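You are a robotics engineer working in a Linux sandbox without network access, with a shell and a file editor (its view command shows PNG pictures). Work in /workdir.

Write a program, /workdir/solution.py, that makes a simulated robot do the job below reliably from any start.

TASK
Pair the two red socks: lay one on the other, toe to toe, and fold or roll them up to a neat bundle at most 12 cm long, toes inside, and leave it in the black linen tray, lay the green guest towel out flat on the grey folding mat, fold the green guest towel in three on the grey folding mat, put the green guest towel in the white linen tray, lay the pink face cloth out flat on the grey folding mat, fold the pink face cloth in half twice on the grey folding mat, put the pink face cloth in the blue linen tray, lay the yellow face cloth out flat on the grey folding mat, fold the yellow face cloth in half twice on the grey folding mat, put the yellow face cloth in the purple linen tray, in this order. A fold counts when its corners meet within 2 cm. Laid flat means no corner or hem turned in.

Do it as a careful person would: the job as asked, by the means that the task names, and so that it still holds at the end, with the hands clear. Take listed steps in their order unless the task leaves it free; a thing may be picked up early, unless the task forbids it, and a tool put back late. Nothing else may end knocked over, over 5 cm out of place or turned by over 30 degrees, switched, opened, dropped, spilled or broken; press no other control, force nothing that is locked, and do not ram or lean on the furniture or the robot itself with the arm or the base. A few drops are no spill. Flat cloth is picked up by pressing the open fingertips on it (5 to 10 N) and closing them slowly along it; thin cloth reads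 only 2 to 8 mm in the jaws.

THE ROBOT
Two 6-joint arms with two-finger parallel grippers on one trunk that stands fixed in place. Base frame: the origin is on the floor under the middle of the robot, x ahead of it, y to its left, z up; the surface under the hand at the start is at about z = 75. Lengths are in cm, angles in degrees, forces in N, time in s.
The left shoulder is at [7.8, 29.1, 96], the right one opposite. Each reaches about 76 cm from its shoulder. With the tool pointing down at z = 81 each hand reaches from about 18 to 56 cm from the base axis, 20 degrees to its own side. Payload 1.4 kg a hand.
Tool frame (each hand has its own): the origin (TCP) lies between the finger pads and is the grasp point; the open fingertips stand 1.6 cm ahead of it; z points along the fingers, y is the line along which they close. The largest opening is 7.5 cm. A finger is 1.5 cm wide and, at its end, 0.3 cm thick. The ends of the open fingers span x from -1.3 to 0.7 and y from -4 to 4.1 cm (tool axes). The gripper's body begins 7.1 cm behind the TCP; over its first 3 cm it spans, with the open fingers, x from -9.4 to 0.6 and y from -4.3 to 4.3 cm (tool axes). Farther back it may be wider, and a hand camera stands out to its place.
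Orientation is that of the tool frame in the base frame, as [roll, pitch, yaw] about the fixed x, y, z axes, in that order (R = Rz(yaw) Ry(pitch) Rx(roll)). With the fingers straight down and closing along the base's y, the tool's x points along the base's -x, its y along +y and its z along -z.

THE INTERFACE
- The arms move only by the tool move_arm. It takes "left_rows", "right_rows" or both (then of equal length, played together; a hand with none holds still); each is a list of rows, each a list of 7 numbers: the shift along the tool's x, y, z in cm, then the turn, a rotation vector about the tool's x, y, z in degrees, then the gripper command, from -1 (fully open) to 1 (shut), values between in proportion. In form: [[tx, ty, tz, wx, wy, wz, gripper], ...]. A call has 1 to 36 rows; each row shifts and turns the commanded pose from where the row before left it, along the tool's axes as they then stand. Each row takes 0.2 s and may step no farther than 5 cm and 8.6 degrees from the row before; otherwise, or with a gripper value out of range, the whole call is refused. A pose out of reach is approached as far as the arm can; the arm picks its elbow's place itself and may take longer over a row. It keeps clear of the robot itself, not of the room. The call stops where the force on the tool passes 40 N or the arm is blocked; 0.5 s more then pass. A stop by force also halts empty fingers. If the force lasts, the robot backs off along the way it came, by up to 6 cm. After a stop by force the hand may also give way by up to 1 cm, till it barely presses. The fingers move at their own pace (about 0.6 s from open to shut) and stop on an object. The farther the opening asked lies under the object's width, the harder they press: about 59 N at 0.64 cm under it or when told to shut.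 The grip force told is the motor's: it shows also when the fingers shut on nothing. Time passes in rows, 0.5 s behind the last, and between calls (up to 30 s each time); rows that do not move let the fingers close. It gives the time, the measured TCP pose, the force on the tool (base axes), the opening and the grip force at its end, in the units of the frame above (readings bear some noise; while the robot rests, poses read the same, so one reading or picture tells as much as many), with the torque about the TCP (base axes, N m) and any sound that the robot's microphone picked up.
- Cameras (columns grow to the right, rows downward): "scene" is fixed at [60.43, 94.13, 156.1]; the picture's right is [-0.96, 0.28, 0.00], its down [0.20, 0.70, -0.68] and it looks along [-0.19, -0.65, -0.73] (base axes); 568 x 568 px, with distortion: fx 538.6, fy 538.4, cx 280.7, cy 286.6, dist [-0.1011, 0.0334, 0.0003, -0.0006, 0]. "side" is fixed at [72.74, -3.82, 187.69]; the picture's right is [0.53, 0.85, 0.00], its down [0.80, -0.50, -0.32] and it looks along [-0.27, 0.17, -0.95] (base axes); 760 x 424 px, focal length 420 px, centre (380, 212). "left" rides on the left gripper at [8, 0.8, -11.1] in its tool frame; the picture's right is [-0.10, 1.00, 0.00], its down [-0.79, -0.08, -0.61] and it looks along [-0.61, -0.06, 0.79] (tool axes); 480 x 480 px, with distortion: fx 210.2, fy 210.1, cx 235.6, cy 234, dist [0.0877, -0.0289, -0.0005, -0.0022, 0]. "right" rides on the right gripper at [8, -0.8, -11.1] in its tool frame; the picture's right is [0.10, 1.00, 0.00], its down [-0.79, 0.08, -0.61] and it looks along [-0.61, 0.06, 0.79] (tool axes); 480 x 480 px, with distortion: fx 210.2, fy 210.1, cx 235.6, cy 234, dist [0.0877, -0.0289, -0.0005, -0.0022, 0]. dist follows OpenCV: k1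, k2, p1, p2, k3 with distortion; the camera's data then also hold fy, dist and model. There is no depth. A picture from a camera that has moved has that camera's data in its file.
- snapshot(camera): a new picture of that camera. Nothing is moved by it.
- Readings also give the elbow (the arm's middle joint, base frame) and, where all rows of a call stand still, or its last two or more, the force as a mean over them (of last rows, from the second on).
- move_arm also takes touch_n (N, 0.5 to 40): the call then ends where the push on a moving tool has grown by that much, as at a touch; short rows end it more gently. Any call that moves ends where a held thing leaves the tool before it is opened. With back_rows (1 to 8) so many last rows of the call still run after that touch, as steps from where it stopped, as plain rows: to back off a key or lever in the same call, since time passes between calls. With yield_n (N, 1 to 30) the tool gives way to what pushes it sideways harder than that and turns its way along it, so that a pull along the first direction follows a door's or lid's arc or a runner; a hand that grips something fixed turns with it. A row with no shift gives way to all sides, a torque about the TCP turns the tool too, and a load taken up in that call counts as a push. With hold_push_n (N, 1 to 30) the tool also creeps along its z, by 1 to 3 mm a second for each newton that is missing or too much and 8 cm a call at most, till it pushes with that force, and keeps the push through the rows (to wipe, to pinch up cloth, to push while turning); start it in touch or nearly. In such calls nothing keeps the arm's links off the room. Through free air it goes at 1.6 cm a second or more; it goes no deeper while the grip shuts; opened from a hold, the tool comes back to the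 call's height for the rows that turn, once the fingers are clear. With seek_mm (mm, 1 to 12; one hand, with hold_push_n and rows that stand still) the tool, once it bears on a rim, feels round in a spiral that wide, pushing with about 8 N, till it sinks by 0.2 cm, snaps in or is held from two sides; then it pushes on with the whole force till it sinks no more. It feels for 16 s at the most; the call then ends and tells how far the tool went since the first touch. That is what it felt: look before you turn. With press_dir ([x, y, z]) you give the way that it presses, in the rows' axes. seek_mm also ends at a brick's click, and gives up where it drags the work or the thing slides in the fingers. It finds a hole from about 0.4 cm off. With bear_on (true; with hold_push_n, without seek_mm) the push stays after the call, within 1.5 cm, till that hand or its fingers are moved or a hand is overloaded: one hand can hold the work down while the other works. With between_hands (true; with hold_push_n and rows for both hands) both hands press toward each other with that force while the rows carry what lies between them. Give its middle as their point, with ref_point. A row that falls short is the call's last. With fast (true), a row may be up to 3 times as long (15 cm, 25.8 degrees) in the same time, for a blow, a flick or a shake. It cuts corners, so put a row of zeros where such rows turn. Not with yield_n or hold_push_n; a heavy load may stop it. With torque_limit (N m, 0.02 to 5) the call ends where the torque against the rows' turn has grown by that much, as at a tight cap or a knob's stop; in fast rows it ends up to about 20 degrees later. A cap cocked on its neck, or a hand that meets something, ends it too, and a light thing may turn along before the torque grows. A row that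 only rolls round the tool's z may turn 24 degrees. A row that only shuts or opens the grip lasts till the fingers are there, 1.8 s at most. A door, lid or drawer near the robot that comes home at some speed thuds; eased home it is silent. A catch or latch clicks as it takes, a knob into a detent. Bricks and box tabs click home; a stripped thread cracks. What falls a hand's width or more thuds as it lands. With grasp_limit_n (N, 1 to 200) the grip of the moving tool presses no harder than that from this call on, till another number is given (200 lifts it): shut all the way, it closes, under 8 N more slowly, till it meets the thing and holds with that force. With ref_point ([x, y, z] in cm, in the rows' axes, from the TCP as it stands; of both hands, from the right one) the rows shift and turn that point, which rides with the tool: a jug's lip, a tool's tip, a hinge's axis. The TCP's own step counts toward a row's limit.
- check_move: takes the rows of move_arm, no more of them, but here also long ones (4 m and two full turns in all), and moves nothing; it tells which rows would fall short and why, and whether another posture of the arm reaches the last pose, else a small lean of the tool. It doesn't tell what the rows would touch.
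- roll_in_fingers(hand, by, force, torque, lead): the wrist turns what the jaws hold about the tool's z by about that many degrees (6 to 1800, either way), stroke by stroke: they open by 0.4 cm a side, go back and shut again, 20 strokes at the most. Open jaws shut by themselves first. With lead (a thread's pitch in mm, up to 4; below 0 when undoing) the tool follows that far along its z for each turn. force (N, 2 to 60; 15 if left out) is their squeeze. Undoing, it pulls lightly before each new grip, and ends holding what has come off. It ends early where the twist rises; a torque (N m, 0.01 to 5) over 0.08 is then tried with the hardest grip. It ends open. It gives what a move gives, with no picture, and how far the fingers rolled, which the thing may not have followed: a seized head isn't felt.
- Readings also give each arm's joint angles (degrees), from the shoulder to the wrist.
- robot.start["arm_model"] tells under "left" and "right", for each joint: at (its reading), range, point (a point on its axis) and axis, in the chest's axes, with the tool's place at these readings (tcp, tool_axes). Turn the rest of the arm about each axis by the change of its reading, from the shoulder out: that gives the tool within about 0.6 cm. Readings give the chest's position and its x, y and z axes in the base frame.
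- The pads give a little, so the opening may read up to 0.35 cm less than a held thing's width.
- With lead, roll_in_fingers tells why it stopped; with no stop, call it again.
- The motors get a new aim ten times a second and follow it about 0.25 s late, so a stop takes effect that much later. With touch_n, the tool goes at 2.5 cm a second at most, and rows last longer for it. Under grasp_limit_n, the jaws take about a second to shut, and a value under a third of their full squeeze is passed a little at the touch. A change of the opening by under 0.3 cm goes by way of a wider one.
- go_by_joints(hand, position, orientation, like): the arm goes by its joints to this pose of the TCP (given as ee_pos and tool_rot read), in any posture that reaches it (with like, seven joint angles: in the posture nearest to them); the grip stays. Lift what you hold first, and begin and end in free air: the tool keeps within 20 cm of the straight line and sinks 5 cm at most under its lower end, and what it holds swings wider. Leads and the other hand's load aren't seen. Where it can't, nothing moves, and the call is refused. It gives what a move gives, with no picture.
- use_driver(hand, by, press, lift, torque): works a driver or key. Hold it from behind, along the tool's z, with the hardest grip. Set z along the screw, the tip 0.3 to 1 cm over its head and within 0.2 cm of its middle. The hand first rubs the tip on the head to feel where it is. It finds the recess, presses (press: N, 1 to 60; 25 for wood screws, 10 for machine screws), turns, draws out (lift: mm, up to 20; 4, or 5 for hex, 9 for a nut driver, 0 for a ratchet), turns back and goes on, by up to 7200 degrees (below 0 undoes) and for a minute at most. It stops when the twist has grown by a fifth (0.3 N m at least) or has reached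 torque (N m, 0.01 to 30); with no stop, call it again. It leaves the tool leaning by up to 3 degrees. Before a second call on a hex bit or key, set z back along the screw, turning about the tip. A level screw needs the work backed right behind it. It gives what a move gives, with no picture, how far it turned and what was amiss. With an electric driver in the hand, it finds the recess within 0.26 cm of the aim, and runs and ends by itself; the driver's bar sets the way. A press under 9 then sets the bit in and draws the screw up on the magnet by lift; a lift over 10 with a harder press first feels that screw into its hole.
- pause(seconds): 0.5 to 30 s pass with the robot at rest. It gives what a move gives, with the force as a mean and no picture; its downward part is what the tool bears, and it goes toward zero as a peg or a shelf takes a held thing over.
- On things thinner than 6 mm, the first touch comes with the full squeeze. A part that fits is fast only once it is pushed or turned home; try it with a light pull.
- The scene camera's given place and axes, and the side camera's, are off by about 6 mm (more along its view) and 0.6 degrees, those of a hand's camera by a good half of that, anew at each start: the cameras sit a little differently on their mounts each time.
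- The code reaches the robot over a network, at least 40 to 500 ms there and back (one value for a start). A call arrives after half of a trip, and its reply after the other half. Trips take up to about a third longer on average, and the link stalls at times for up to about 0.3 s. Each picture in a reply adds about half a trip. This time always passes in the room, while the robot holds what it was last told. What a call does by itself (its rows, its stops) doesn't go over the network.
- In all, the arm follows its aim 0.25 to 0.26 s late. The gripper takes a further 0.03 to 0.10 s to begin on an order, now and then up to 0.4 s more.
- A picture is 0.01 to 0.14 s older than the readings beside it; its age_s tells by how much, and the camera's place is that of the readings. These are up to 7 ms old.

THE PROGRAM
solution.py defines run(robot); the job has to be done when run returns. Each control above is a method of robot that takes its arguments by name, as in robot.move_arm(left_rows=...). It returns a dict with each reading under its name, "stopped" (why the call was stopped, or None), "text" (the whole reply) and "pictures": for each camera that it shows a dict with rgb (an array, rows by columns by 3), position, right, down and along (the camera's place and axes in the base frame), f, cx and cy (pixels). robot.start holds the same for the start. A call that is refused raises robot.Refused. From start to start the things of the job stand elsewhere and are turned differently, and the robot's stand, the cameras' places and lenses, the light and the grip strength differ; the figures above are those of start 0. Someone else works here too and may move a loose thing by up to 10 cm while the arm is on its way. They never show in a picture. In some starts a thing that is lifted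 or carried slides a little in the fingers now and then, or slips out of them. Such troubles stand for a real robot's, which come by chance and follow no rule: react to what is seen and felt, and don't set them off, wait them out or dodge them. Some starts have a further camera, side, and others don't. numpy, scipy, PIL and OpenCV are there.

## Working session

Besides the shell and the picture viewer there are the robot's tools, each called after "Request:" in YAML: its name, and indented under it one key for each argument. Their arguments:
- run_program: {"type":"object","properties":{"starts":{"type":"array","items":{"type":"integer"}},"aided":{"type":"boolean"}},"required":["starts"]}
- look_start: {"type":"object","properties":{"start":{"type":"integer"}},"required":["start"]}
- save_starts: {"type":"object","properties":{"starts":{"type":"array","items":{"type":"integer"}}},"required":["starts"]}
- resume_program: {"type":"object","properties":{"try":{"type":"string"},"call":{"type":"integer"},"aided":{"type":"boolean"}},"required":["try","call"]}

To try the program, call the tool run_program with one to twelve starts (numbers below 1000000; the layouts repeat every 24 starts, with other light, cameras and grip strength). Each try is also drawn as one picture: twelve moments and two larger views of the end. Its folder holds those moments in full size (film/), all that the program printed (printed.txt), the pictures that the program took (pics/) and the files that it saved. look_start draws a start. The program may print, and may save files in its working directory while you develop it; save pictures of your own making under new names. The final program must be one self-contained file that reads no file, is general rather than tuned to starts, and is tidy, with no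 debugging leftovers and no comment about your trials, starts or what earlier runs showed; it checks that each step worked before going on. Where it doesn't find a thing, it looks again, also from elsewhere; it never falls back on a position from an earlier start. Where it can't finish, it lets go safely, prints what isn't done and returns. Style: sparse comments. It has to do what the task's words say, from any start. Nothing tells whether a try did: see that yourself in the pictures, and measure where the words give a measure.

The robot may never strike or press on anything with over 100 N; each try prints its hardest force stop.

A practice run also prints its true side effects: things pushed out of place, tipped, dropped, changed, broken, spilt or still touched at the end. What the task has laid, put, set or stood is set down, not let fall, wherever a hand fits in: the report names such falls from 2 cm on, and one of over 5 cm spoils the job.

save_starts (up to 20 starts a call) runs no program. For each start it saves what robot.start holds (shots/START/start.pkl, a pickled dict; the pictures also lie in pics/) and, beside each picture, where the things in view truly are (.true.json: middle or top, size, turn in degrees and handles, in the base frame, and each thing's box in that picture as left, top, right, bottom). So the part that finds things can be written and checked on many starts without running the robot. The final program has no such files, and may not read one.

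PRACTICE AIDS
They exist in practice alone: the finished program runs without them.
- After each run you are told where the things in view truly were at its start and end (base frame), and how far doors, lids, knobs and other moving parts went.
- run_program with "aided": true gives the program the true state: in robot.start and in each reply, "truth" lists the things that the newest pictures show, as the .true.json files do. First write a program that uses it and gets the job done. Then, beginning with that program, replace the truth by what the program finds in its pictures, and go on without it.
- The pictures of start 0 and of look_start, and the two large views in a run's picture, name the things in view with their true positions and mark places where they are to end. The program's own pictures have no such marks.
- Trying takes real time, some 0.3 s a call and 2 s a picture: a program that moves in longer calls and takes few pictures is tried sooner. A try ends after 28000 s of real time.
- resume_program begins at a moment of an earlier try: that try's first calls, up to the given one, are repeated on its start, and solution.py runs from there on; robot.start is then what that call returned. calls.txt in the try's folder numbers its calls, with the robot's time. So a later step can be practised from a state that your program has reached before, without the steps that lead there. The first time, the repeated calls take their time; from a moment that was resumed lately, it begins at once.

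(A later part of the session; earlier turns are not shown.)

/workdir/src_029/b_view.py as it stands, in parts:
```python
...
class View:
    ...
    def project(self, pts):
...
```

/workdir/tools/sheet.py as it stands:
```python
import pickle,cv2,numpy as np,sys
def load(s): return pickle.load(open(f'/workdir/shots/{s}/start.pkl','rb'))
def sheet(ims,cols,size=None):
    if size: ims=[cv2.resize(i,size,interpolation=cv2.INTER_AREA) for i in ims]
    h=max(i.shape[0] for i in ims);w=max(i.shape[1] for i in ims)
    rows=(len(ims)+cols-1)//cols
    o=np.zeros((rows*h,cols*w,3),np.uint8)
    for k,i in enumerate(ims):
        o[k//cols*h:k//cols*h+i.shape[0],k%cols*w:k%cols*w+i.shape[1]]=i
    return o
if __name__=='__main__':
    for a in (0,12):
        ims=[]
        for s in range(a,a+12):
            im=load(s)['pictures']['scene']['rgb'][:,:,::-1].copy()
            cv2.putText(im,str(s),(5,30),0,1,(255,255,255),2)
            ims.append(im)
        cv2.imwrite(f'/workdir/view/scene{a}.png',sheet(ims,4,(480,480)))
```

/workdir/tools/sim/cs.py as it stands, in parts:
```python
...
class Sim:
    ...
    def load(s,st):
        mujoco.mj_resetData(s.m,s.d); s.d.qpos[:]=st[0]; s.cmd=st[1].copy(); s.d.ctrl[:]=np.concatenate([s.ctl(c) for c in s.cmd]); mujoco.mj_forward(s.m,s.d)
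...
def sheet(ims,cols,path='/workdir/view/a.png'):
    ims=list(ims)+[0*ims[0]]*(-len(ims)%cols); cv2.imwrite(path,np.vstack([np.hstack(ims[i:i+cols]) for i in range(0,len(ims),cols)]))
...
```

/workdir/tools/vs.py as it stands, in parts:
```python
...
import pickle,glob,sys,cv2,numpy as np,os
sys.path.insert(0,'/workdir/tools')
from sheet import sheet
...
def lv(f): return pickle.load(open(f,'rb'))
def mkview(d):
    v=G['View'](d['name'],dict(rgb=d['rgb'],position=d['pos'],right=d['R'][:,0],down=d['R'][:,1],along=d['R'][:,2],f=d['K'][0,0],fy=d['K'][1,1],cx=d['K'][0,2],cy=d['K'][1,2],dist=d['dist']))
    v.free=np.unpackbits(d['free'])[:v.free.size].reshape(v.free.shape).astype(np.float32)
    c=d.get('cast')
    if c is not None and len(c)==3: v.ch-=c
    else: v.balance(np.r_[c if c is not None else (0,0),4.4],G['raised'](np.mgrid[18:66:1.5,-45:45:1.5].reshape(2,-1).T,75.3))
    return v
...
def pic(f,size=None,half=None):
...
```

View /workdir/view/a.png

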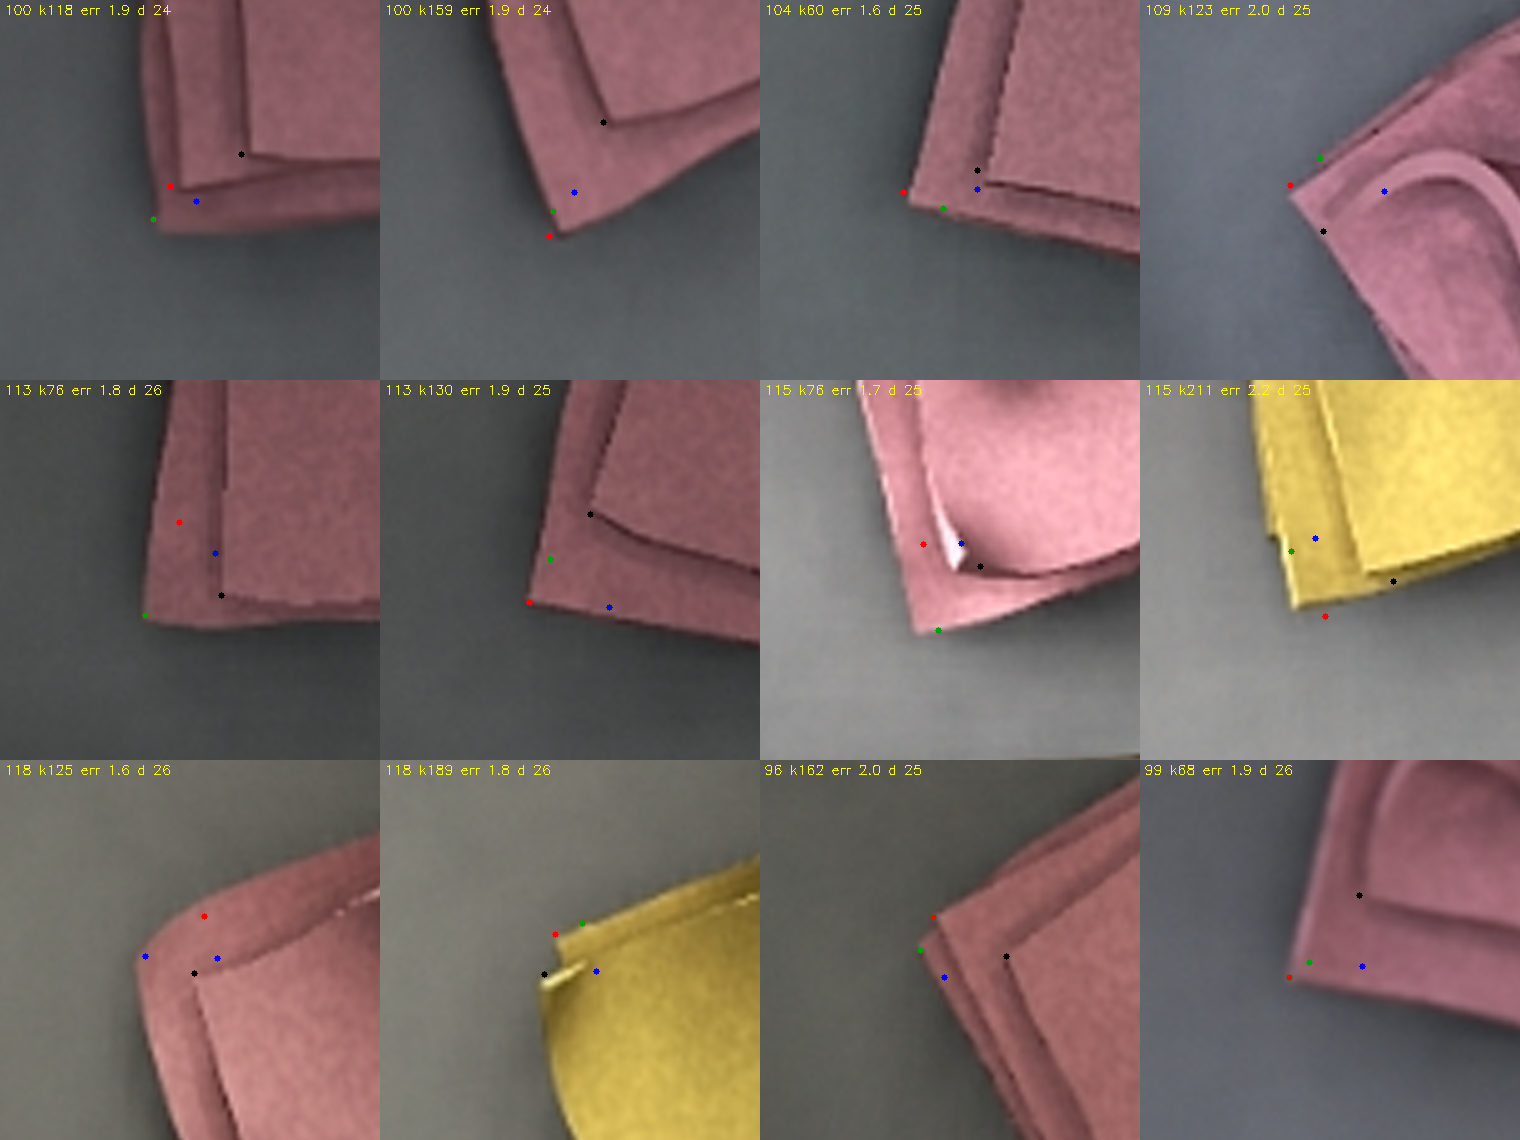

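```bash
cd /workdir; cat > /tmp/ex.py <<'E'
import sys; sys.path.insert(0,'/workdir/tools')
from vs import *
import json
items=[]
for f in sorted(glob.glob('/workdir/runs/030_start*/res.jsonl')):
    R=[json.loads(l) for l in open(f)]
    for i,r in enumerate(R):
        if r['what']=='half' and r['C']:
            C0=np.array(r['C0'])[:,:2]; C=np.array(r['C'])[:,:2]; w=np.array(r['way']); s=np.array([-w[1],w[0]])
            o=np.argsort(C0@w); mv=o[2:][np.argsort(-C0[o[2:]]@s)]
            e=[x for x in R[max(0,i-3):i] if x['what']=='ended'][-1]
            for j,h in enumerate(('left','right')):
                p=os.path.dirname(f)+'/v/%03d_extra.pkl'%(e['k']+1+list(e['tips']).index(h))
                items.append(((C[mv[j]]-e['tips'][h][:2])@w,p,h,r['no'],r['k'],np.array(e['C'])[mv[j]],np.array(e['tips'][h]),C[mv[j]]))
items=sorted([x for x in items if x[2]==sys.argv[1]],key=lambda x:x[0]); ims=[]
for a,p,h,no,k,E,tip,F in items[:6]+items[14:20]+items[-6:]:
    d=lv(p); v=mkview(d['views'][0]); c=v.project(tip[None])[0]
    S=1.7; M=np.array([[-S,0,130+S*c[0]],[0,-S,130+S*c[1]]]); im=cv2.warpAffine(v.rgb,M,(260,260),flags=cv2.INTER_CUBIC)[:,:,::-1].copy()
    for u,col in zip(v.project(np.array([E,tip,np.r_[F,76.2]])),[(255,0,0),(0,255,0),(0,0,255)]): cv2.circle(im,tuple(np.round(M@np.r_[u,1]).astype(int).tolist()),3,col,-1)
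    cv2.putText(im,'%d k%d %.1f'%(no,k,a),(4,14),0,0.45,(0,255,255),1); ims.append(im)
cv2.imwrite('/workdir/view/a.png',sheet(ims,6))
E
python3 /tmp/ex.py right
```

```text
(no output)
```

View /workdir/view/a.png

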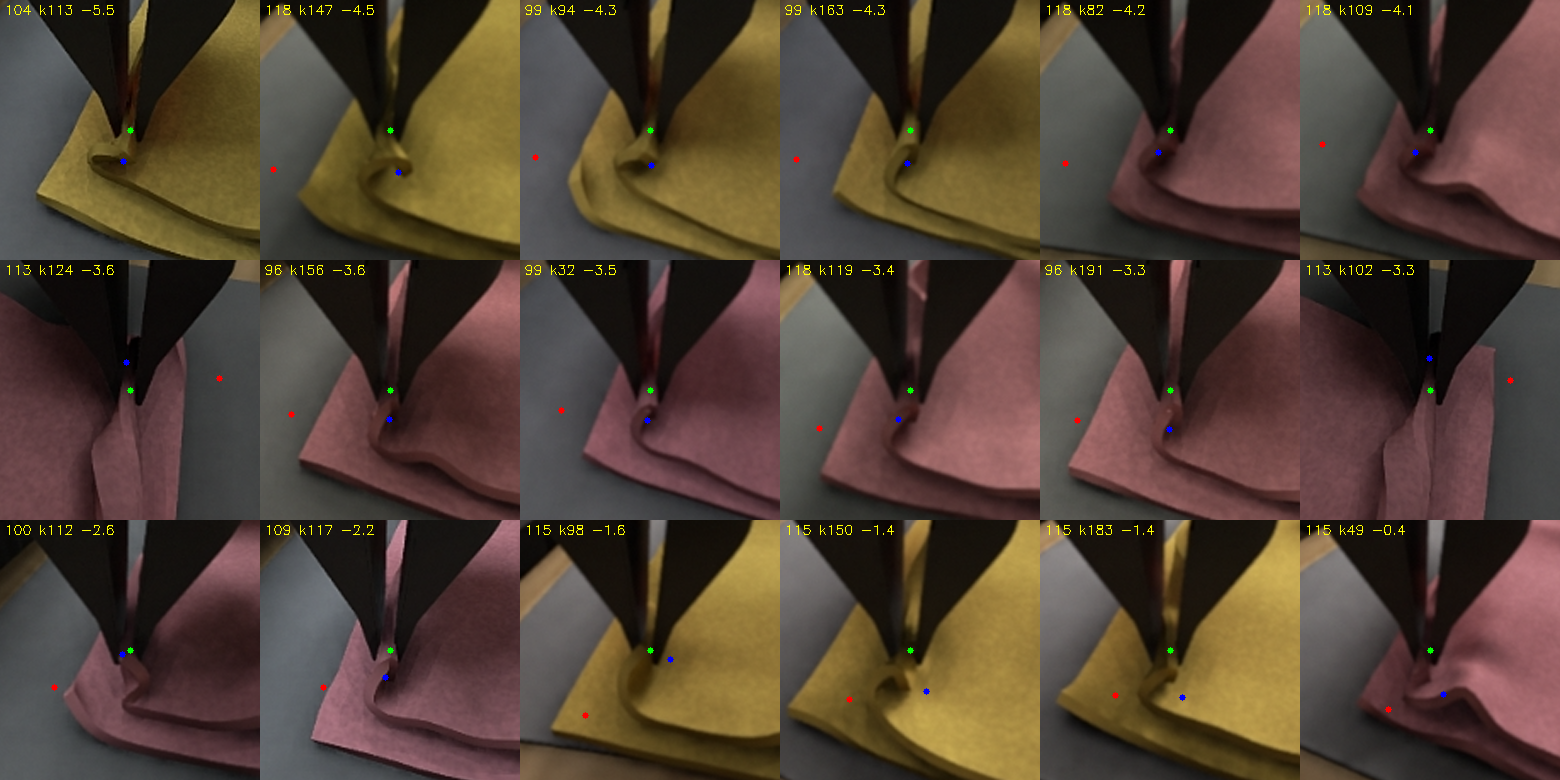

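```bash
cd /workdir; grep -h -E 'UPSET|FAILED|Failed' runs/030_start*/say.txt | sed -E 's/^\[[^]]*\] //' | cut -c1-150 | sort | uniq -c | sort -rn; grep -H '   !' runs/030_start*/say.txt | sed -E 's/runs.030_start([0-9]+).say.txt:\[#([0-9]+)[^]]*\] +! /\1:\2 /; s/\(the readings.*//; s/; the commanded pose.*//; s/stopped in row/r/; s/the force on the tool passed its limit at/F/; s/the held thing left the tool/LEFT/; s/ hand//g' | cut -c1-90 | tr '\n' ';' | cut -c1-6000
```

```text
     13 UPSET the yellow face cloth lies askew
      8 UPSET the pink face cloth lies askew
      7 UPSET the green guest towel isn't in its tray
      5 UPSET the pink face cloth isn't in its tray
      4 UPSET the socks won't fold
      4 UPSET the green guest towel lies askew
      3 FAILED Traceback (most recent call last):
      1 UPSET the yellow face cloth isn't in its tray
      1 UPSET stopped in row 3 (left hand): the force on the tool passed its limit at 40 N (the readings are from after the stop); the commanded pose is now t
      1 UPSET stopped in row 11 (left hand): the arm was blocked; the commanded pose is now the measured one
      1 UPSET stopped in row 1 (left hand): the arm was blocked (hand on the other arm); the commanded pose is now the measured one
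      1 <run_path>.Failed: the yellow face cloth won't fold neatly
      1 <run_path>.Failed: the red socks won't make a neat bundle
      1 <run_path>.Failed: can't bring the green guest towel to the white linen tray
      1     raise Failed(f"the {linen.name} won't fold neatly")
      1     raise Failed(f"can't bring the {linen.name} to the {linen.tray} linen tray")
      1     raise Failed("the red socks won't make a neat bundle")
100:478 r 11 (left): LEFT;100:580 right out of reach: row 5 (row 5: the arm would meet the other arm; short by 3.6 c;100:581 right out of reach: row 1 (row 1: the arm would meet the other arm; short by 4.9 c;100:582 right out of reach: row 1 (row 1: the arm would meet the other arm; short by 5.0 c;100:583 right out of reach: row 1 (row 1: the arm would meet the other arm; short by 4.8 c;100:585 right out of reach: row 1 (row 1: the arm would meet the other arm; short by 3.3 c;100:586 right out of reach: row 1 (row 1: the arm would meet the other arm; short by 5.1 c;100:587 right out of reach: row 1 (row 1: the arm would meet the other arm; short by 4.8 c;100:588 right out of reach: row 1 (row 1: the arm would meet the other arm; short by 5.0 c;100:590 right out of reach: row 1 (row 1: the arm would meet the other arm; short by 3.3 c;100:591 right out of reach: row 1 (row 1: the arm would meet the other arm; short by 5.0 c;100:592 right out of reach: row 1 (row 1: the arm would meet the other arm; short by 4.9 c;100:593 right out of reach: row 1 (row 1: the arm would meet the other arm; short by 5.1 c;100:595 left out of reach: row 1 (row 1: the arm would meet the other arm; short by 2.2 cm;100:596 left out of reach: row 1 (row 1: the arm would meet the other arm; short by 2.4 cm;100:597 left out of reach: row 1 (row 1: the arm would meet the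 other arm; short by 2.3 cm;100:598 left out of reach: row 1 (row 1: the arm would meet the other arm; short by 2.1 cm;100:599 right out of reach: row 1 (row 1: the arm would meet the other arm; short by 3.8 c;100:600 right out of reach: row 1 (row 1: the arm would meet the other arm; short by 4.8 c;100:601 right out of reach: row 1 (row 1: the arm would meet the other arm; short by 5.1 c;100:602 right out of reach: row 1 (row 1: the arm would meet the other arm; short by 4.9 c;100:604 right out of reach: row 1 (row 1: the arm would meet the other arm; short by 3.2 c;100:605 right out of reach: row 1 (row 1: the arm would meet the other arm; short by 5.0 c;100:606 right out of reach: row 1 (row 1: the arm would meet the other arm; short by 4.8 c;100:607 right out of reach: row 1 (row 1: the arm would meet the other arm; short by 5.0 c;100:609 right out of reach: row 1 (row 1: the arm would meet the other arm; short by 3.4 c;100:610 right out of reach: row 1 (row 1: the arm would meet the other arm; short by 4.9 c;100:611 right out of reach: row 1 (row 1: the arm would meet the other arm; short by 4.9 c;100:612 right out of reach: row 1 (row 1: the arm would meet the other arm; short by 4.9 c;100:614 left out of reach: row 1 (row 1: the arm would meet the other arm; short by 3.3 cm;100:615 left out of reach: row 1 (row 1: the arm would meet the other arm; short by 4.9 cm;100:616 left out of reach: row 1 (row 1: the arm would meet the other arm; short by 5.0 cm;100:617 left out of reach: row 1 (row 1: the arm would meet the other arm; short by 5.0 cm;100:618 right out of reach: row 1 (row 1: the arm would meet the other arm; short by 3.8 c;100:619 right out of reach: row 1 (row 1: the arm would meet the other arm; short by 5.0 c;100:620 right out of reach: row 1 (row 1: the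 arm would meet the other arm; short by 4.9 c;100:621 right out of reach: row 1 (row 1: the arm would meet the other arm; short by 4.9 c;100:623 right out of reach: row 1 (row 1: the arm would meet the other arm; short by 3.2 c;100:624 right out of reach: row 1 (row 1: the arm would meet the other arm; short by 5.2 c;100:625 right out of reach: row 1 (row 1: the arm would meet the other arm; short by 4.8 c;100:626 right out of reach: row 1 (row 1: the arm would meet the other arm; short by 5.1 c;100:628 right out of reach: row 1 (row 1: the arm would meet the other arm; short by 3.3 c;100:629 right out of reach: row 1 (row 1: the arm would meet the other arm; short by 5.0 c;100:630 right out of reach: row 1 (row 1: the arm would meet the other arm; short by 4.9 c;100:631 right out of reach: row 1 (row 1: the arm would meet the other arm; short by 4.8 c;100:633 right out of reach: row 1 (row 1: the arm would meet the other arm; short by 2.4 c;100:634 right out of reach: row 1 (row 1: the arm would meet the other arm; short by 2.8 c;100:635 right out of reach: row 1 (row 1: the arm would meet the other arm; short by 2.7 c;100:636 right out of reach: row 1 (row 1: the arm would meet the other arm; short by 2.8 c;100:637 right out of reach: row 1 (row 1: the arm would meet the other arm; short by 3.8 c;100:638 right out of reach: row 1 (row 1: the arm would meet the other arm; short by 5.1 c;100:639 right out of reach: row 1 (row 1: the arm would meet the other arm; short by 4.7 c;100:640 right out of reach: row 1 (row 1: the arm would meet the other arm; short by 4.9 c;100:642 right out of reach: row 1 (row 1: the arm would meet the other arm; short by 3.4 c;100:643 right out of reach: row 1 (row 1: the arm would meet the other arm; short by 5.1 c;100:644 right out of reach: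 row 1 (row 1: the arm would meet the other arm; short by 4.8 c;100:645 right out of reach: row 1 (row 1: the arm would meet the other arm; short by 4.8 c;100:647 right out of reach: row 1 (row 1: the arm would meet the other arm; short by 3.4 c;100:648 right out of reach: row 1 (row 1: the arm would meet the other arm; short by 5.0 c;100:649 right out of reach: row 1 (row 1: the arm would meet the other arm; short by 4.8 c;100:650 right out of reach: row 1 (row 1: the arm would meet the other arm; short by 4.9 c;100:652 right out of reach: row 1 (row 1: the arm would meet the other arm; short by 2.5 c;100:653 right out of reach: row 1 (row 1: the arm would meet the other arm; short by 2.8 c;100:654 right out of reach: row 1 (row 1: the arm would meet the other arm; short by 2.7 c;100:655 right out of reach: row 1 (row 1: the arm would meet the other arm; short by 2.8 c;100:656 right out of reach: row 1 (row 1: the arm would meet the other arm; short by 3.8 c;100:657 right out of reach: row 1 (row 1: the arm would mee
```

```bash
cd /workdir; sed -E 's/ [0-9]+\/[0-9]+\]/]/' runs/030_start97/say.txt | cut -c1-150 | head -48; echo; sed -E 's/ [0-9]+\/[0-9]+\]/]/' runs/030_start118/say.txt | cut -c1-150 | head -24
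```

```text
[#0] trays black [71.7,30.9] [0.8,-0.9] white [32.7,32.9] [0.3,0.1] blue [25.2,53.9] [0.8,0.2] purple [44.7,50.9] [0.6,-0.3]
[#0] JOB socks
[#2] SOCKS look 182.52 28.55 [17.1,17.4,18.4,18.5,17.5]
[#2] stack 1.16 [45.3,3.8] [28.8,-2.5]
[#4] close left [-0.9,0.3] 0.009999999776482582 yaw/lean 9.77 4.0
[#5] close right [-0.3,0.6] 0.0 yaw/lean -40.98 4.0
[#6] down [41.7,18.9,75.6] [-0.3,0.0,0.4] [35.2,-6.6,75.7] [-0.2,-0.9,-0.3]
[#7] shut [41.8,17.2,75.4] [0.6,0.4,5.3] 0.26 12.4 [36.5,-4.9,75.3] [-0.4,-0.8,4.2] 0.24 23.0
[#11] SOCKS look 200.48 29.32 [1.5,2.3,1.5,1.3,1.6]
[#13] close right [0.3,0.4] 0.009999999776482582 yaw/lean -23.15 15.62
[#14] down [20.2,-14.2,75.8] [1.5,-1.3,8.3]
[#15]    ! stopped in row 11 (right hand): the held thing left the tool; the commanded pose is now the measured one
[#15] shut [21.0,-11.3,75.8] [0.6,-0.5,4.8] 1.22 0.1
[#18] SOCKS fold 181.2 27.32 [2.1,2.2,1.5,1.3,1.6]
[#20] close right [0.1,0.0] 0.019999999552965164 yaw/lean -24.68 15.62
[#21] down [20.7,-12.4,75.9] [2.2,0.2,3.1]
[#22] shut [21.8,-9.4,75.7] [1.5,-1.1,6.4] 0.51 7.9
[#23] over [-0.0,-0.1,0.2] [-1.0,-2.3,0.5] 0.51
[#27] SOCKS fold 111.04 17.88 [4.2,1.9,1.5,1.3,2.1]
[#29] close right [0.0,0.0] 0.0 yaw/lean 8.31 12.0
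[#30] down [27.8,-3.8,76.5] [-0.7,-0.9,0.7]
[#31] shut [27.3,-0.7,75.7] [-0.5,-0.9,7.8] 0.98 6.6
[#32] over [-0.1,-0.2,0.0] [-1.3,-1.1,1.4] 0.67
[#36] SOCKS fold 71.0 9.81 [2.3,1.9,1.0,1.1,2.2]
[#38] tray black True [71.0,33.9] 13.0 [0.4,1.7]
[#40] close left [-0.5,-1.2] 0.05000000074505806 yaw/lean -81.69 0.0
[#41] down [26.3,8.7,75.9] [0.3,-0.5,1.5]
[#42] shut [25.4,8.9,75.6] [-1.2,-1.1,4.8] 2.91 4.3
[#43]    ! stopped in row 3 (left hand): the force on the tool passed its limit at 40 N (the readings are from after the stop); the commanded pose is 
[#43] UPSET stopped in row 3 (left hand): the force on the tool passed its limit at 40 N (the readings are from after the stop); the commanded pose is
[#49] SOCKS look 59.4 11.31 [2.2,2.0,0.9,1.1,2.6]
[#51] close left [-0.1,-2.6] 0.029999999329447746 yaw/lean -15.92 8.06
[#52]    ! stopped in row 4 (left hand): the force on the tool passed its limit at 40 N (the readings are from after the stop); the commanded pose is 
[#55] SOCKS look 72.96 11.62 [2.3,2.2,0.8,1.2,2.5]
[#56]    ! stopped in row 9 (left hand): the force on the tool passed its limit at 40 N (the readings are from after the stop); the commanded pose is 
[#57]    ! stopped in row 3 (left hand): the force on the tool passed its limit at 40 N (the readings are from after the stop); the commanded pose is 
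[#59]    ! stopped in row 3 (left hand): the force on the tool passed its limit at 40 N (the readings are from after the stop); the commanded pose is 
[#61]    ! stopped in row 3 (left hand): the force on the tool passed its limit at 40 N (the readings are from after the stop); the commanded pose is 
[#62] SOCKS look 75.2 12.82 [2.5,2.2,0.8,1.2,2.5]
[#63]    ! stopped in row 3 (left hand): the force on the tool passed its limit at 40 N (the readings are from after the stop); the commanded pose is 
[#64]    ! stopped in row 3 (left hand): the force on the tool passed its limit at 40 N (the readings are from after the stop); the commanded pose is 
[#66]    ! stopped in row 3 (left hand): the force on the tool passed its limit at 40 N (the readings are from after the stop); the commanded pose is 
[#68]    ! stopped in row 3 (left hand): the force on the tool passed its limit at 40 N (the readings are from after the stop); the commanded pose is 
[#69] SOCKS look 74.32 12.66 [2.5,2.2,0.8,1.2,2.5]
[#70]    ! stopped in row 3 (left hand): the force on the tool passed its limit at 40 N (the readings are from after the stop); the commanded pose is 
[#71]    ! stopped in row 3 (left hand): the force on the tool passed its limit at 40 N (the readings are from after the stop); the commanded pose is 
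[#74] SOCKS look 82.16 12.41 [2.5,2.2,0.8,1.2,2.5]
[#76] close right [-0.3,1.0] 0.019999999552965164 yaw/lean 30.28 7.0

[#0] trays black [63.0,38.6] [-1.4,-0.2] white [31.5,38.1] [-1.5,0.0] blue [22.5,61.6] [-1.4,0.1] purple [43.0,56.1] [-1.0,0.3]
[#0] JOB socks
[#2] SOCKS look 184.24 28.76 [16.8,16.3,15.0,15.0,16.2]
[#2] stack 2.92 [43.5,10.2] [28.3,4.1]
[#4] close left [-0.5,0.3] 0.009999999776482582 yaw/lean 14.73 4.0
[#5] close right [0.0,0.4] 0.0 yaw/lean -36.25 4.0
[#6] down [39.1,25.0,75.4] [0.0,0.0,0.5] [34.7,-1.1,75.7] [1.1,-1.7,5.8]
[#7] shut [39.4,23.5,75.4] [0.5,0.5,5.2] 0.3 11.3 [35.8,0.7,75.7] [0.2,-1.0,4.9] 0.27 13.3
[#11] SOCKS look 198.0 28.92 [1.4,2.4,1.6,1.3,1.6]
[#13] SOCKS fold 188.48 28.23 [1.4,2.4,1.6,1.3,1.6]
[#15] SOCKS fold 187.64 28.22 [1.4,2.4,1.6,1.3,1.6]
[#16] SOCKS fold 187.56 28.21 [1.4,2.4,1.6,1.3,1.6]
[#16] UPSET the socks won't fold
[#22] SOCKS look 200.08 28.87 [1.4,2.4,1.6,1.3,1.6]
[#24] close left [-0.1,0.0] 0.0 yaw/lean -28.0 4.0
[#25] down [26.9,18.8,75.5] [0.1,0.3,1.9]
[#26] shut [25.9,17.1,75.6] [0.2,0.4,5.3] 0.37 22.0
[#30] SOCKS look 186.8 27.87 [3.5,3.1,3.4,4.1,1.7]
[#32] close right [0.0,0.3] 0.019999999552965164 yaw/lean 34.65 7.0
[#33] down [27.5,11.3,75.9] [1.6,1.1,3.6]
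[#34] shut [28.8,9.1,75.7] [0.5,0.8,5.8] 0.58 11.2
[#35] over [0.1,0.1,0.2] [1.0,-0.3,1.0] 0.57
[#39] SOCKS fold 106.84 17.1 [1.9,2.4,2.8,3.8,2.7]
[#41] close right [0.1,0.1] 0.009999999776482582 yaw/lean -15.78 12.0
```

```bash
cd /workdir; cat > /tmp/lg.py <<'E'
import pickle,sys,numpy as np
np.set_printoptions(precision=1,suppress=True,linewidth=200)
f=open('/workdir/runs/%s/log.pkl'%sys.argv[1],'rb'); n=0; a,b=int(sys.argv[2]),int(sys.argv[3]); hs=sys.argv[4].split(',')
while n<b:
    name,kw,r,t=pickle.load(f); n+=1
    if n>=a and name=='move_arm':
        print(n,{k:len(v) for k,v in kw.items() if k.endswith('rows')},(r['stopped'] or '')[:40],*[x for h in hs for x in (h[0],np.array(r[h+'_ee_pos']),np.array(r[h+'_tool_rot']),'F',np.array(r[h+'_contact_force']),np.array(r[h+'_joint angles']))])
E
python3 /tmp/lg.py 030_start97 39 70 left; python3 /tmp/lg.py 030_start100 572 583 left,right; sed -n '/#57[0-9]/p' runs/030_start100/say.txt | cut -c1-150; grep -H '   !' runs/030_start*/say.txt | grep -v -E 'start(100|97)' | sed -E 's/runs.030_start([0-9]+).say.txt:\[#([0-9]+)[^]]*\] +! /\1:\2 /; s/\(the readings.*//; s/; the commanded pose.*//; s/stopped in row/r/; s/the force on the tool passed its limit at/F/; s/the held thing left the tool/LEFT/; s/ hand//g; s/out of reach: row [0-9]+ .row/oor/; s/the arm would meet the other arm/ARM/; s/; short by/ /' | cut -c1-60 | tr '\n' ';' | cut -c1-3000
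```

```text
39 {'left_rows': 15}  l [27.1  8.8 83.7] [178.7   2.3  95.6] F [-0.1 -0.9  0.9] [ 49.8  19.4   0.  115.5  42.5  89.8 -34.6]
41 {'left_rows': 4}  l [26.6  7.5 77.5] [178.3   2.5  95.5] F [ 0.3 -0.5  1.5] [ 52.1  28.6   0.  118.9  29.5  90.1 -32.4]
42 {'left_rows': 11}  l [25.7  7.7 77.2] [-179.2    1.7   96.4] F [-1.7 -1.3  4.7] [ 52.2  29.5   0.  118.6  30.9  88.5 -31.4]
43 {'left_rows': 21} stopped in row 3 (left hand): the force  l [25.6  7.8 78.8] [-179.6    0.9   96.1] F [ 1.7 -1.4 -3. ] [ 52.5  27.2   0.  117.7  34.6  89.2 -31.4]
44 {'left_rows': 1}  l [25.9  7.8 79.5] [179.8   1.   96. ] F [ 3.   0.4 -7.4] [ 52.4  26.1   0.  117.4  35.5  89.7 -31.6]
45 {'left_rows': 7}  l [25.7  8.  84.1] [-179.4    0.2   95.9] F [ 0.8 -0.4 -9.1] [ 52.3  20.7   0.  112.9  46.5  89.4 -31.8]
46 {'left_rows': 20}  l [19.6 48.6 97. ] [-179.9    3.  -127.8] F [0.7 0.8 0. ] [-53.7  -2.3   0.  108.7  70.6  89.8  -1.5]
48 {'left_rows': 14}  l [ 26.2   7.8 101.6] [-176.5   -0.4 -122.6] F [ 0.2  0.2 -0.2] [39.4  1.5  0.  95.  80.  90.  96.8]
50 {'left_rows': 12}  l [28.3 14.9 81.7] [-175.    -3.2  161.6] F [ 0.5 -0.8  3.7] [ 29.   21.9   0.  118.6  41.7  84.5  10.7]
52 {'left_rows': 4} stopped in row 4 (left hand): the force  l [27.8 14.4 80.5] [-176.2   -4.6  161.1] F [-0.9  2.1  1.3] [ 30.8  24.6   0.  118.3  40.7  85.3  11.9]
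53 {'left_rows': 7}  l [28.6 13.9 84.7] [-175.3   -2.6  161.3] F [-0.2  0.4  1.5] [ 30.6  19.2   0.  114.3  48.   84.8  11.9]
54 {'left_rows': 8}  l [ 26.4   1.1 104. ] [-177.8   13.9  177.8] F [-0.5  0.5 -0.5] [53.8 16.5  0.  70.7 82.3 99.5 50.5]
56 {'left_rows': 9} stopped in row 9 (left hand): the force  l [27.1 15.6 80.9] [-175.1   -4.4  175.9] F [-0.3 -0.1 -1. ] [ 26.6  20.1   0.  123.9  38.2  83.8  22.5]
57 {'left_rows': 9} stopped in row 3 (left hand): the force  l [27.1 15.3 81.1] [-175.3   -4.2  175.3] F [-2.5  4.  -2.8] [ 27.3  20.    0.  123.5  38.5  84.   22.6]
59 {'left_rows': 7} stopped in row 3 (left hand): the force  l [27.2 15.1 81.4] [-176.6   -3.9  175.8] F [-0.5  3.3 -3.1] [ 28.1  19.8   0.  122.6  39.9  85.4  23.9]
61 {'left_rows': 7} stopped in row 3 (left hand): the force  l [26.9 15.3 81.5] [-177.3   -4.4  175.9] F [-3.3  6.2 -3.9] [ 28.2  19.8   0.  122.7  40.4  85.7  24.1]
63 {'left_rows': 7} stopped in row 3 (left hand): the force  l [26.9 15.3 81.4] [-177.6   -4.6  175.8] F [-3.5  4.7 -2.3] [ 28.4  19.9   0.  122.5  40.7  85.9  24.2]
64 {'left_rows': 9} stopped in row 3 (left hand): the force  l [26.9 14.6 81.7] [-177.6   -3.8  174.5] F [ 0.7  1.2 -1.6] [ 29.9  19.8   0.  121.9  40.8  86.2  24.4]
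66 {'left_rows': 7} stopped in row 3 (left hand): the force  l [27.  15.3 81.7] [-178.2   -4.2  175.8] F [-1.2  4.2 -2.7] [ 28.8  19.8   0.  122.   41.3  86.6  24.6]
68 {'left_rows': 7} stopped in row 3 (left hand): the force  l [26.9 15.3 81.7] [-178.6   -4.5  175.9] F [-4.1  5.6 -2.9] [ 28.9  19.8   0.  122.   41.8  86.9  24.7]
70 {'left_rows': 7} stopped in row 3 (left hand): the force  l [26.9 15.4 81.7] [-178.9   -4.6  175.8] F [-2.2  4.3 -2.5] [ 29.   19.9   0.  121.7  42.   87.1  24.7]
572 {'left_rows': 7}  l [ 26.7 -16.9  83.3] [-160.5    1.4  154.7] F [ 1.1 -2.5 -0.9] [58.5 58.9  0.  52.5 56.5 74.5 34.6] r [ 18.9 -48.6  97.4] [178.7   0.  127.4] F [ 0.6 -0.2  0. ] [-55.6  -0.5   0.  106.4  74.1  88.7  -3. ]
573 {'left_rows': 22, 'right_rows': 22}  l [20.2 48.7 96.7] [-179.8    2.  -120.5] F [-0.1  0.6 -0.7] [-53.8  -0.4   0.  107.7  70.7  90.    5.6] r [ 26.4  -7.4 104.4] [ 179.    11.  -177.2] F [-1.9 -0.2 -0.8] [46.1  8.   0.  80.3 83.  96.8 42.7]
575 {'right_rows': 15}  l [20.2 48.6 96.7] [-179.8    2.  -120.6] F [ 0.1  0.7 -0.5] [-53.8  -0.4   0.  107.7  70.7  90.    5.6] r [ 18.8 -48.6  97.4] [178.8   0.2 127.9] F [0.3 0.  0.1] [-55.7  -0.7   0.  106.7  73.9  88.8  -3.5]
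576 {'left_rows': 23}  l [ 24.4 -19.5  82.2] [-175.    23.3  112.4] F [-0.6 -1.1  0. ] [68.  52.3  0.  65.8 38.6 85.1  0.3] r [ 18.8 -48.5  97.4] [178.8   0.2 127.9] F [-0.4 -0.6  0. ] [-55.7  -0.7   0.  106.7  73.9  88.8  -3.5]
577 {'right_rows': 20}  l [ 24.4 -19.4  82.2] [-175.    23.3  112.4] F [ 0.3 -0.4 -0.1] [68.  52.3  0.  65.8 38.6 85.2  0.3] r [ 41.  -20.3  81.5] [176.    8.8 -98.6] F [-0.9 -0.6  0.8] [ 17.3  32.3   0.  100.9  46.5  80.3 -64.4]
580 {'right_rows': 8}  l [ 24.4 -19.5  82.2] [-175.    23.3  112.3] F [0.8 0.5 0.2] [68.  52.3  0.  65.8 38.6 85.2  0.3] r [ 36.4 -20.1  95.4] [ 179.     8.5 -100.9] F [ 0.7 -0.2 -0.3] [ 20.7  12.3   0.   95.8  68.4  82.2 -58.3]
581 {'right_rows': 3}  l [ 24.4 -19.5  82.2] [-175.    23.3  112.3] F [0.9 0.4 0. ] [68.  52.3  0.  65.8 38.6 85.2  0.3] r [ 36.4 -20.1  95.5] [ 179.     8.5 -100.9] F [ 1.  -0.8 -0.3] [ 20.6  12.2   0.   95.8  68.4  82.2 -58.3]
582 {'right_rows': 2}  l [ 24.4 -19.5  82.2] [-175.    23.3  112.3] F [ 0.  -0.6  0.5] [68.  52.3  0.  65.8 38.6 85.2  0.3] r [ 36.4 -20.1  95.5] [ 179.     8.5 -100.9] F [1.4 0.2 0.1] [ 20.6  12.2   0.   95.8  68.4  82.2 -58.3]
583 {'right_rows': 1}  l [ 24.4 -19.5  82.2] [-175.    23.3  112.3] F [ 0.2 -0.7  0.5] [68.  52.3  0.  65.8 38.6 85.2  0.3] r [ 36.4 -20.1  95.5] [ 179.     8.5 -100.9] F [ 0.6 -0.1 -0.4] [ 20.6  12.2   0.   95.8  68.4  82.2 -58.3]
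[#570 1254/3722] shut [20.1,37.9,76.7] [-0.5,1.4,6.0] 2.5 6.2
[#574 1269/3766] NOTE flat None [11.9,16.5,11.0,14.3] misfit 3.52 off 13.48 err None 0.23 80.2 [[22.3,-14.8,76.5],[30.4,-12.3,75.6],[29.6,-11.3,75.9],
[#574 1269/3766]    cand [(0.83,4.7),(0.89,13.1),(0.43,0.4),(0.11,1.9),(0.74,0.6)]
[#574 1269/3767] hold left [26.0,-18.6] 196.28 -71.28 right [38.2,-19.6] 349.21 -124.21
[#578 1283/3787] close left [-0.6,-0.9] 0.05000000074505806 yaw/lean -73.72 21.2
[#579 1283/3789] close right [-2.7,2.4] 0.019999999552965164 yaw/lean 79.21 8.06
101:18 r 4 (left): LEFT;101:197 right oor 1: the arm can't take that pose from this ;101:237 right oor 1: the arm can't take that pose from this ;101:313 right oor 1: the arm can't take that pose from this ;101:439 right oor 1: the arm can't take that pose from this ;101:461 right oor 1: the arm can't take that pose from this ;104:15 r 11 (right): LEFT;104:278 right oor 1: ARM  0.4 cm and 3.0 degrees);104:279 left oor 1: ARM  0.4 cm and 4.0 degrees) | right out;104:283 right oor 7: ARM  0.8 cm and 0.0 degrees);104:284 left oor 1: ARM  2.5 cm and 0.0 degrees) | right out;104:285 left oor 1: ARM  3.4 cm and 0.0 degrees) | right out;104:286 left oor 1: ARM  3.9 cm and 0.0 degrees) | right out;104:289 right oor 1: ARM  0.9 cm and 4.0 degrees);108:247 right oor 18: ARM  3.6 cm and 4.0 degrees);108:248 right oor 1: ARM  4.8 cm and 5.0 degrees);108:249 right oor 1: ARM  5.2 cm and 5.0 degrees);108:250 right oor 1: ARM  4.8 cm and 5.0 degrees);108:378 r 12 (left): LEFT;109:15 r 14 (left): LEFT;109:45 r 6 (right): LEFT;109:112 r 4 (right): LEFT;113:99 r 4 (right): F 40 N ;113:463 r 15 (left): LEFT;115:110 right oor 1: the arm can't take that pose from this ;115:122 right oor 1: the arm can't take that pose from this ;115:259 r 11 (left): the arm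 was blocked;115:260 r 15 (right): LEFT;115:277 right oor 1: the arm can't take that pose from this ;115:305 r 4 (left): LEFT;115:344 right oor 1: the arm would meet the robot's body  1.;115:350 right oor 14: the arm can't take that pose from this;115:426 right oor 1: the arm can't take that pose from this ;115:483 right oor 1: the arm can't take that pose from this ;118:222 left oor 10: the arm can't take that pose from this ;118:288 right oor 15: ARM  1.6 cm and 2.0 degrees);118:289 right oor 1: ARM  5.0 cm and 7.0 degrees);118:290 right oor 1: ARM  5.2 cm and 6.0 degrees);118:291 right oor 1: ARM  4.9 cm and 6.0 degrees);96:17 r 14 (left): LEFT;96:595 the right forearm leant on something,up to 6 N;96:596 right oor 4: ARM  1.0 cm and 5.0 degrees);96:597 right oor 1: ARM  1.9 cm and 8.0 degrees);96:598 right oor 1: ARM  1.1 cm and 5.0 degrees);98:206 right oor 1: the arm can't take that pose from this p;98:207 r 3 (right): F 44 N ;98:278 right oor 1: the arm can't take that pose from this p;98:482 right oor 1: the arm can't take that pose from this p;98:483 r 3 (right): F 45 N ;98:534 r 3 (right): LEFT;99:127 right oor 11: ARM  3.8 cm and 2.0 degrees);99:128 right oor 1: ARM  5.0 cm and 3.0 degrees);99:129 right oor 1: ARM  5.0 cm and 3.0 degrees);99:130 right oor 1: ARM  4.8 cm and 3.0 degrees);99:131 left oor 1: ARM  4.2 cm and 1.0 degrees) | right out ;99:132 left oor 1: ARM  4.9 cm and 1.0 degrees) | right out ;99:133 right oor 1: ARM  1.7 cm and 2.0 degrees);99:484 r 16 (left): LEFT;99:566 the right forearm leant on something,up to 13 N;99:567 the right forearm leant on something,up to 9 N;
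```

```bash
cd /workdir; ls runs/030_start97/v | tr '\n' ' '; TOP=11 python3 tools/vs.py 6 250 '030_start97/v/0[012]*_red' ; cp view/a.png view/b.png;  python3 tools/vs.py 6 250 '030_start97/v/01[1-9]_*' ; python3 -c "
import cv2,numpy as np
a=cv2.imread('/workdir/view/a.png');b=cv2.imread('/workdir/view/b.png');cv2.imwrite('/workdir/view/a.png',np.vstack([b,a]))"
```

```text
001_red.pkl 002_close.pkl 003_close.pkl 004_red.pkl 005_close.pkl 006_red.pkl 007_close.pkl 008_extra.pkl 009_red.pkl 010_close.pkl 011_extra.pkl 012_red.pkl 013_tray.pkl 014_close.pkl 015_red.pkl 016_close.pkl 017_red.pkl 018_red.pkl 019_red.pkl 020_red.pkl 021_close.pkl 10
9
```

View /workdir/view/a.png

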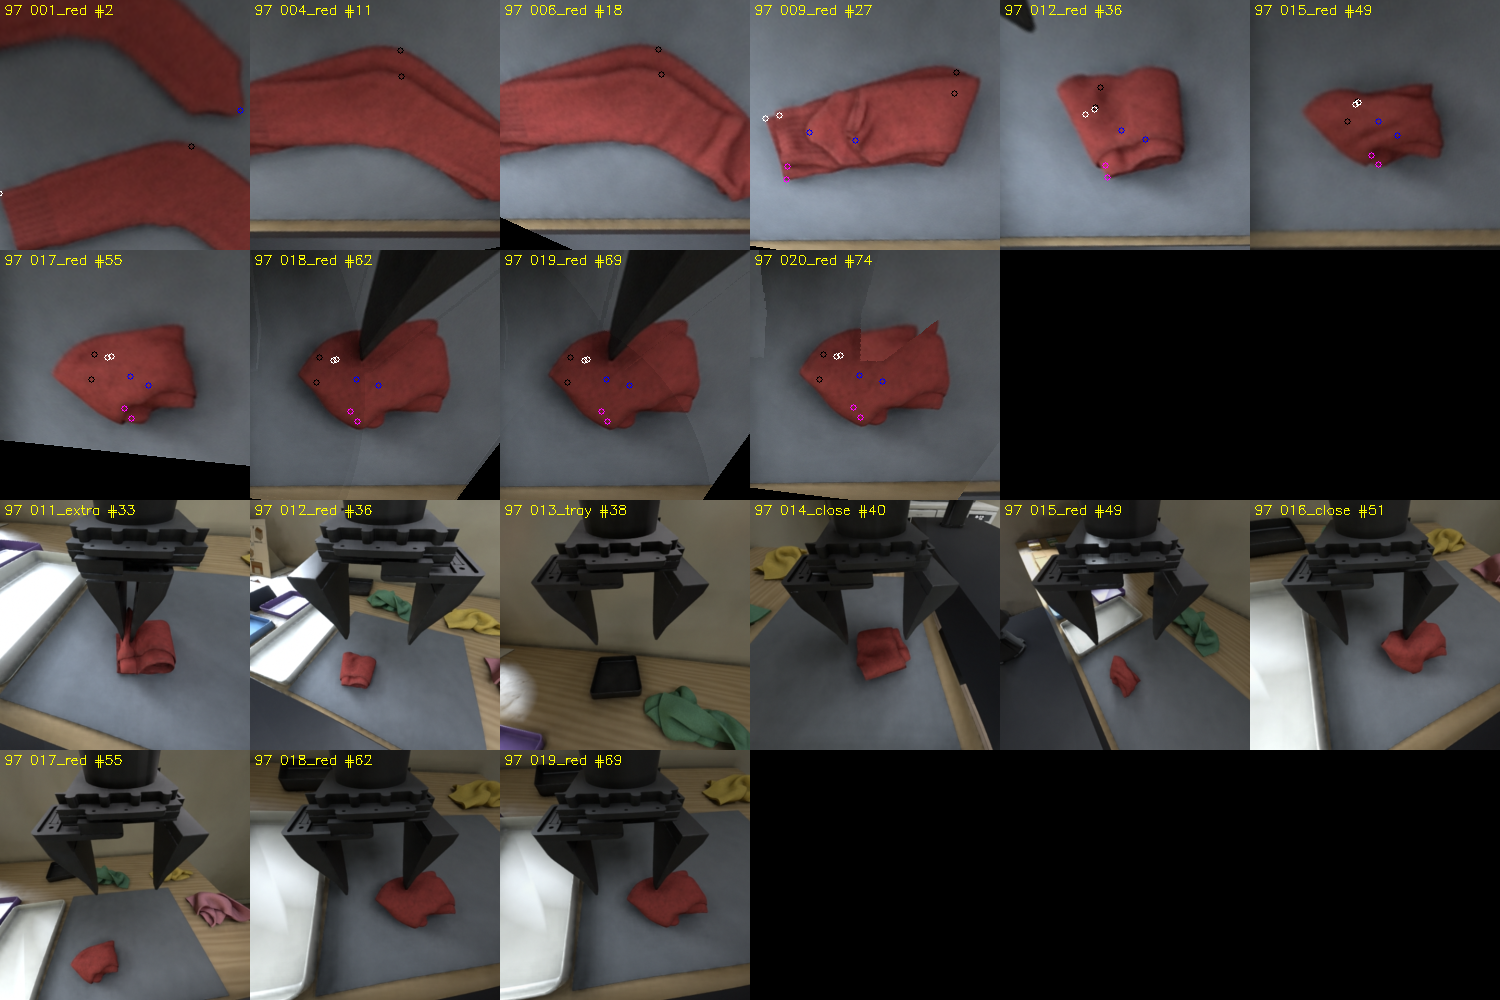

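```bash
cd /workdir; TOP=19 GAM=1 python3 - <<'E'
import sys,os; sys.path.insert(0,'/workdir/tools')
from vs import *
import json
ims=[]
for f in sorted(glob.glob('/workdir/runs/030_start*/res.jsonl')):
    R=[json.loads(l) for l in open(f)]
    for i,r in enumerate(R):
        if r['what']=='stowed' and 'green' in r['name']:
            t=[x for x in R[:i] if x['what']=='third'][-1]; p=[x for x in R[:i] if x['what']=='pinch'][-1]
            for x in (t,r):
                im=pic(glob.glob(os.path.dirname(f)+'/v/%03d_*'%x['k'])[0],250,19); cv2.putText(im,'err %.1f gap %.1f'%(x['err'],p['gap']),(4,240),0,0.45,(0,255,255),1); ims.append(im)
cv2.imwrite('/workdir/view/a.png',sheet(ims,6))
E
```

```text
(no output)
```

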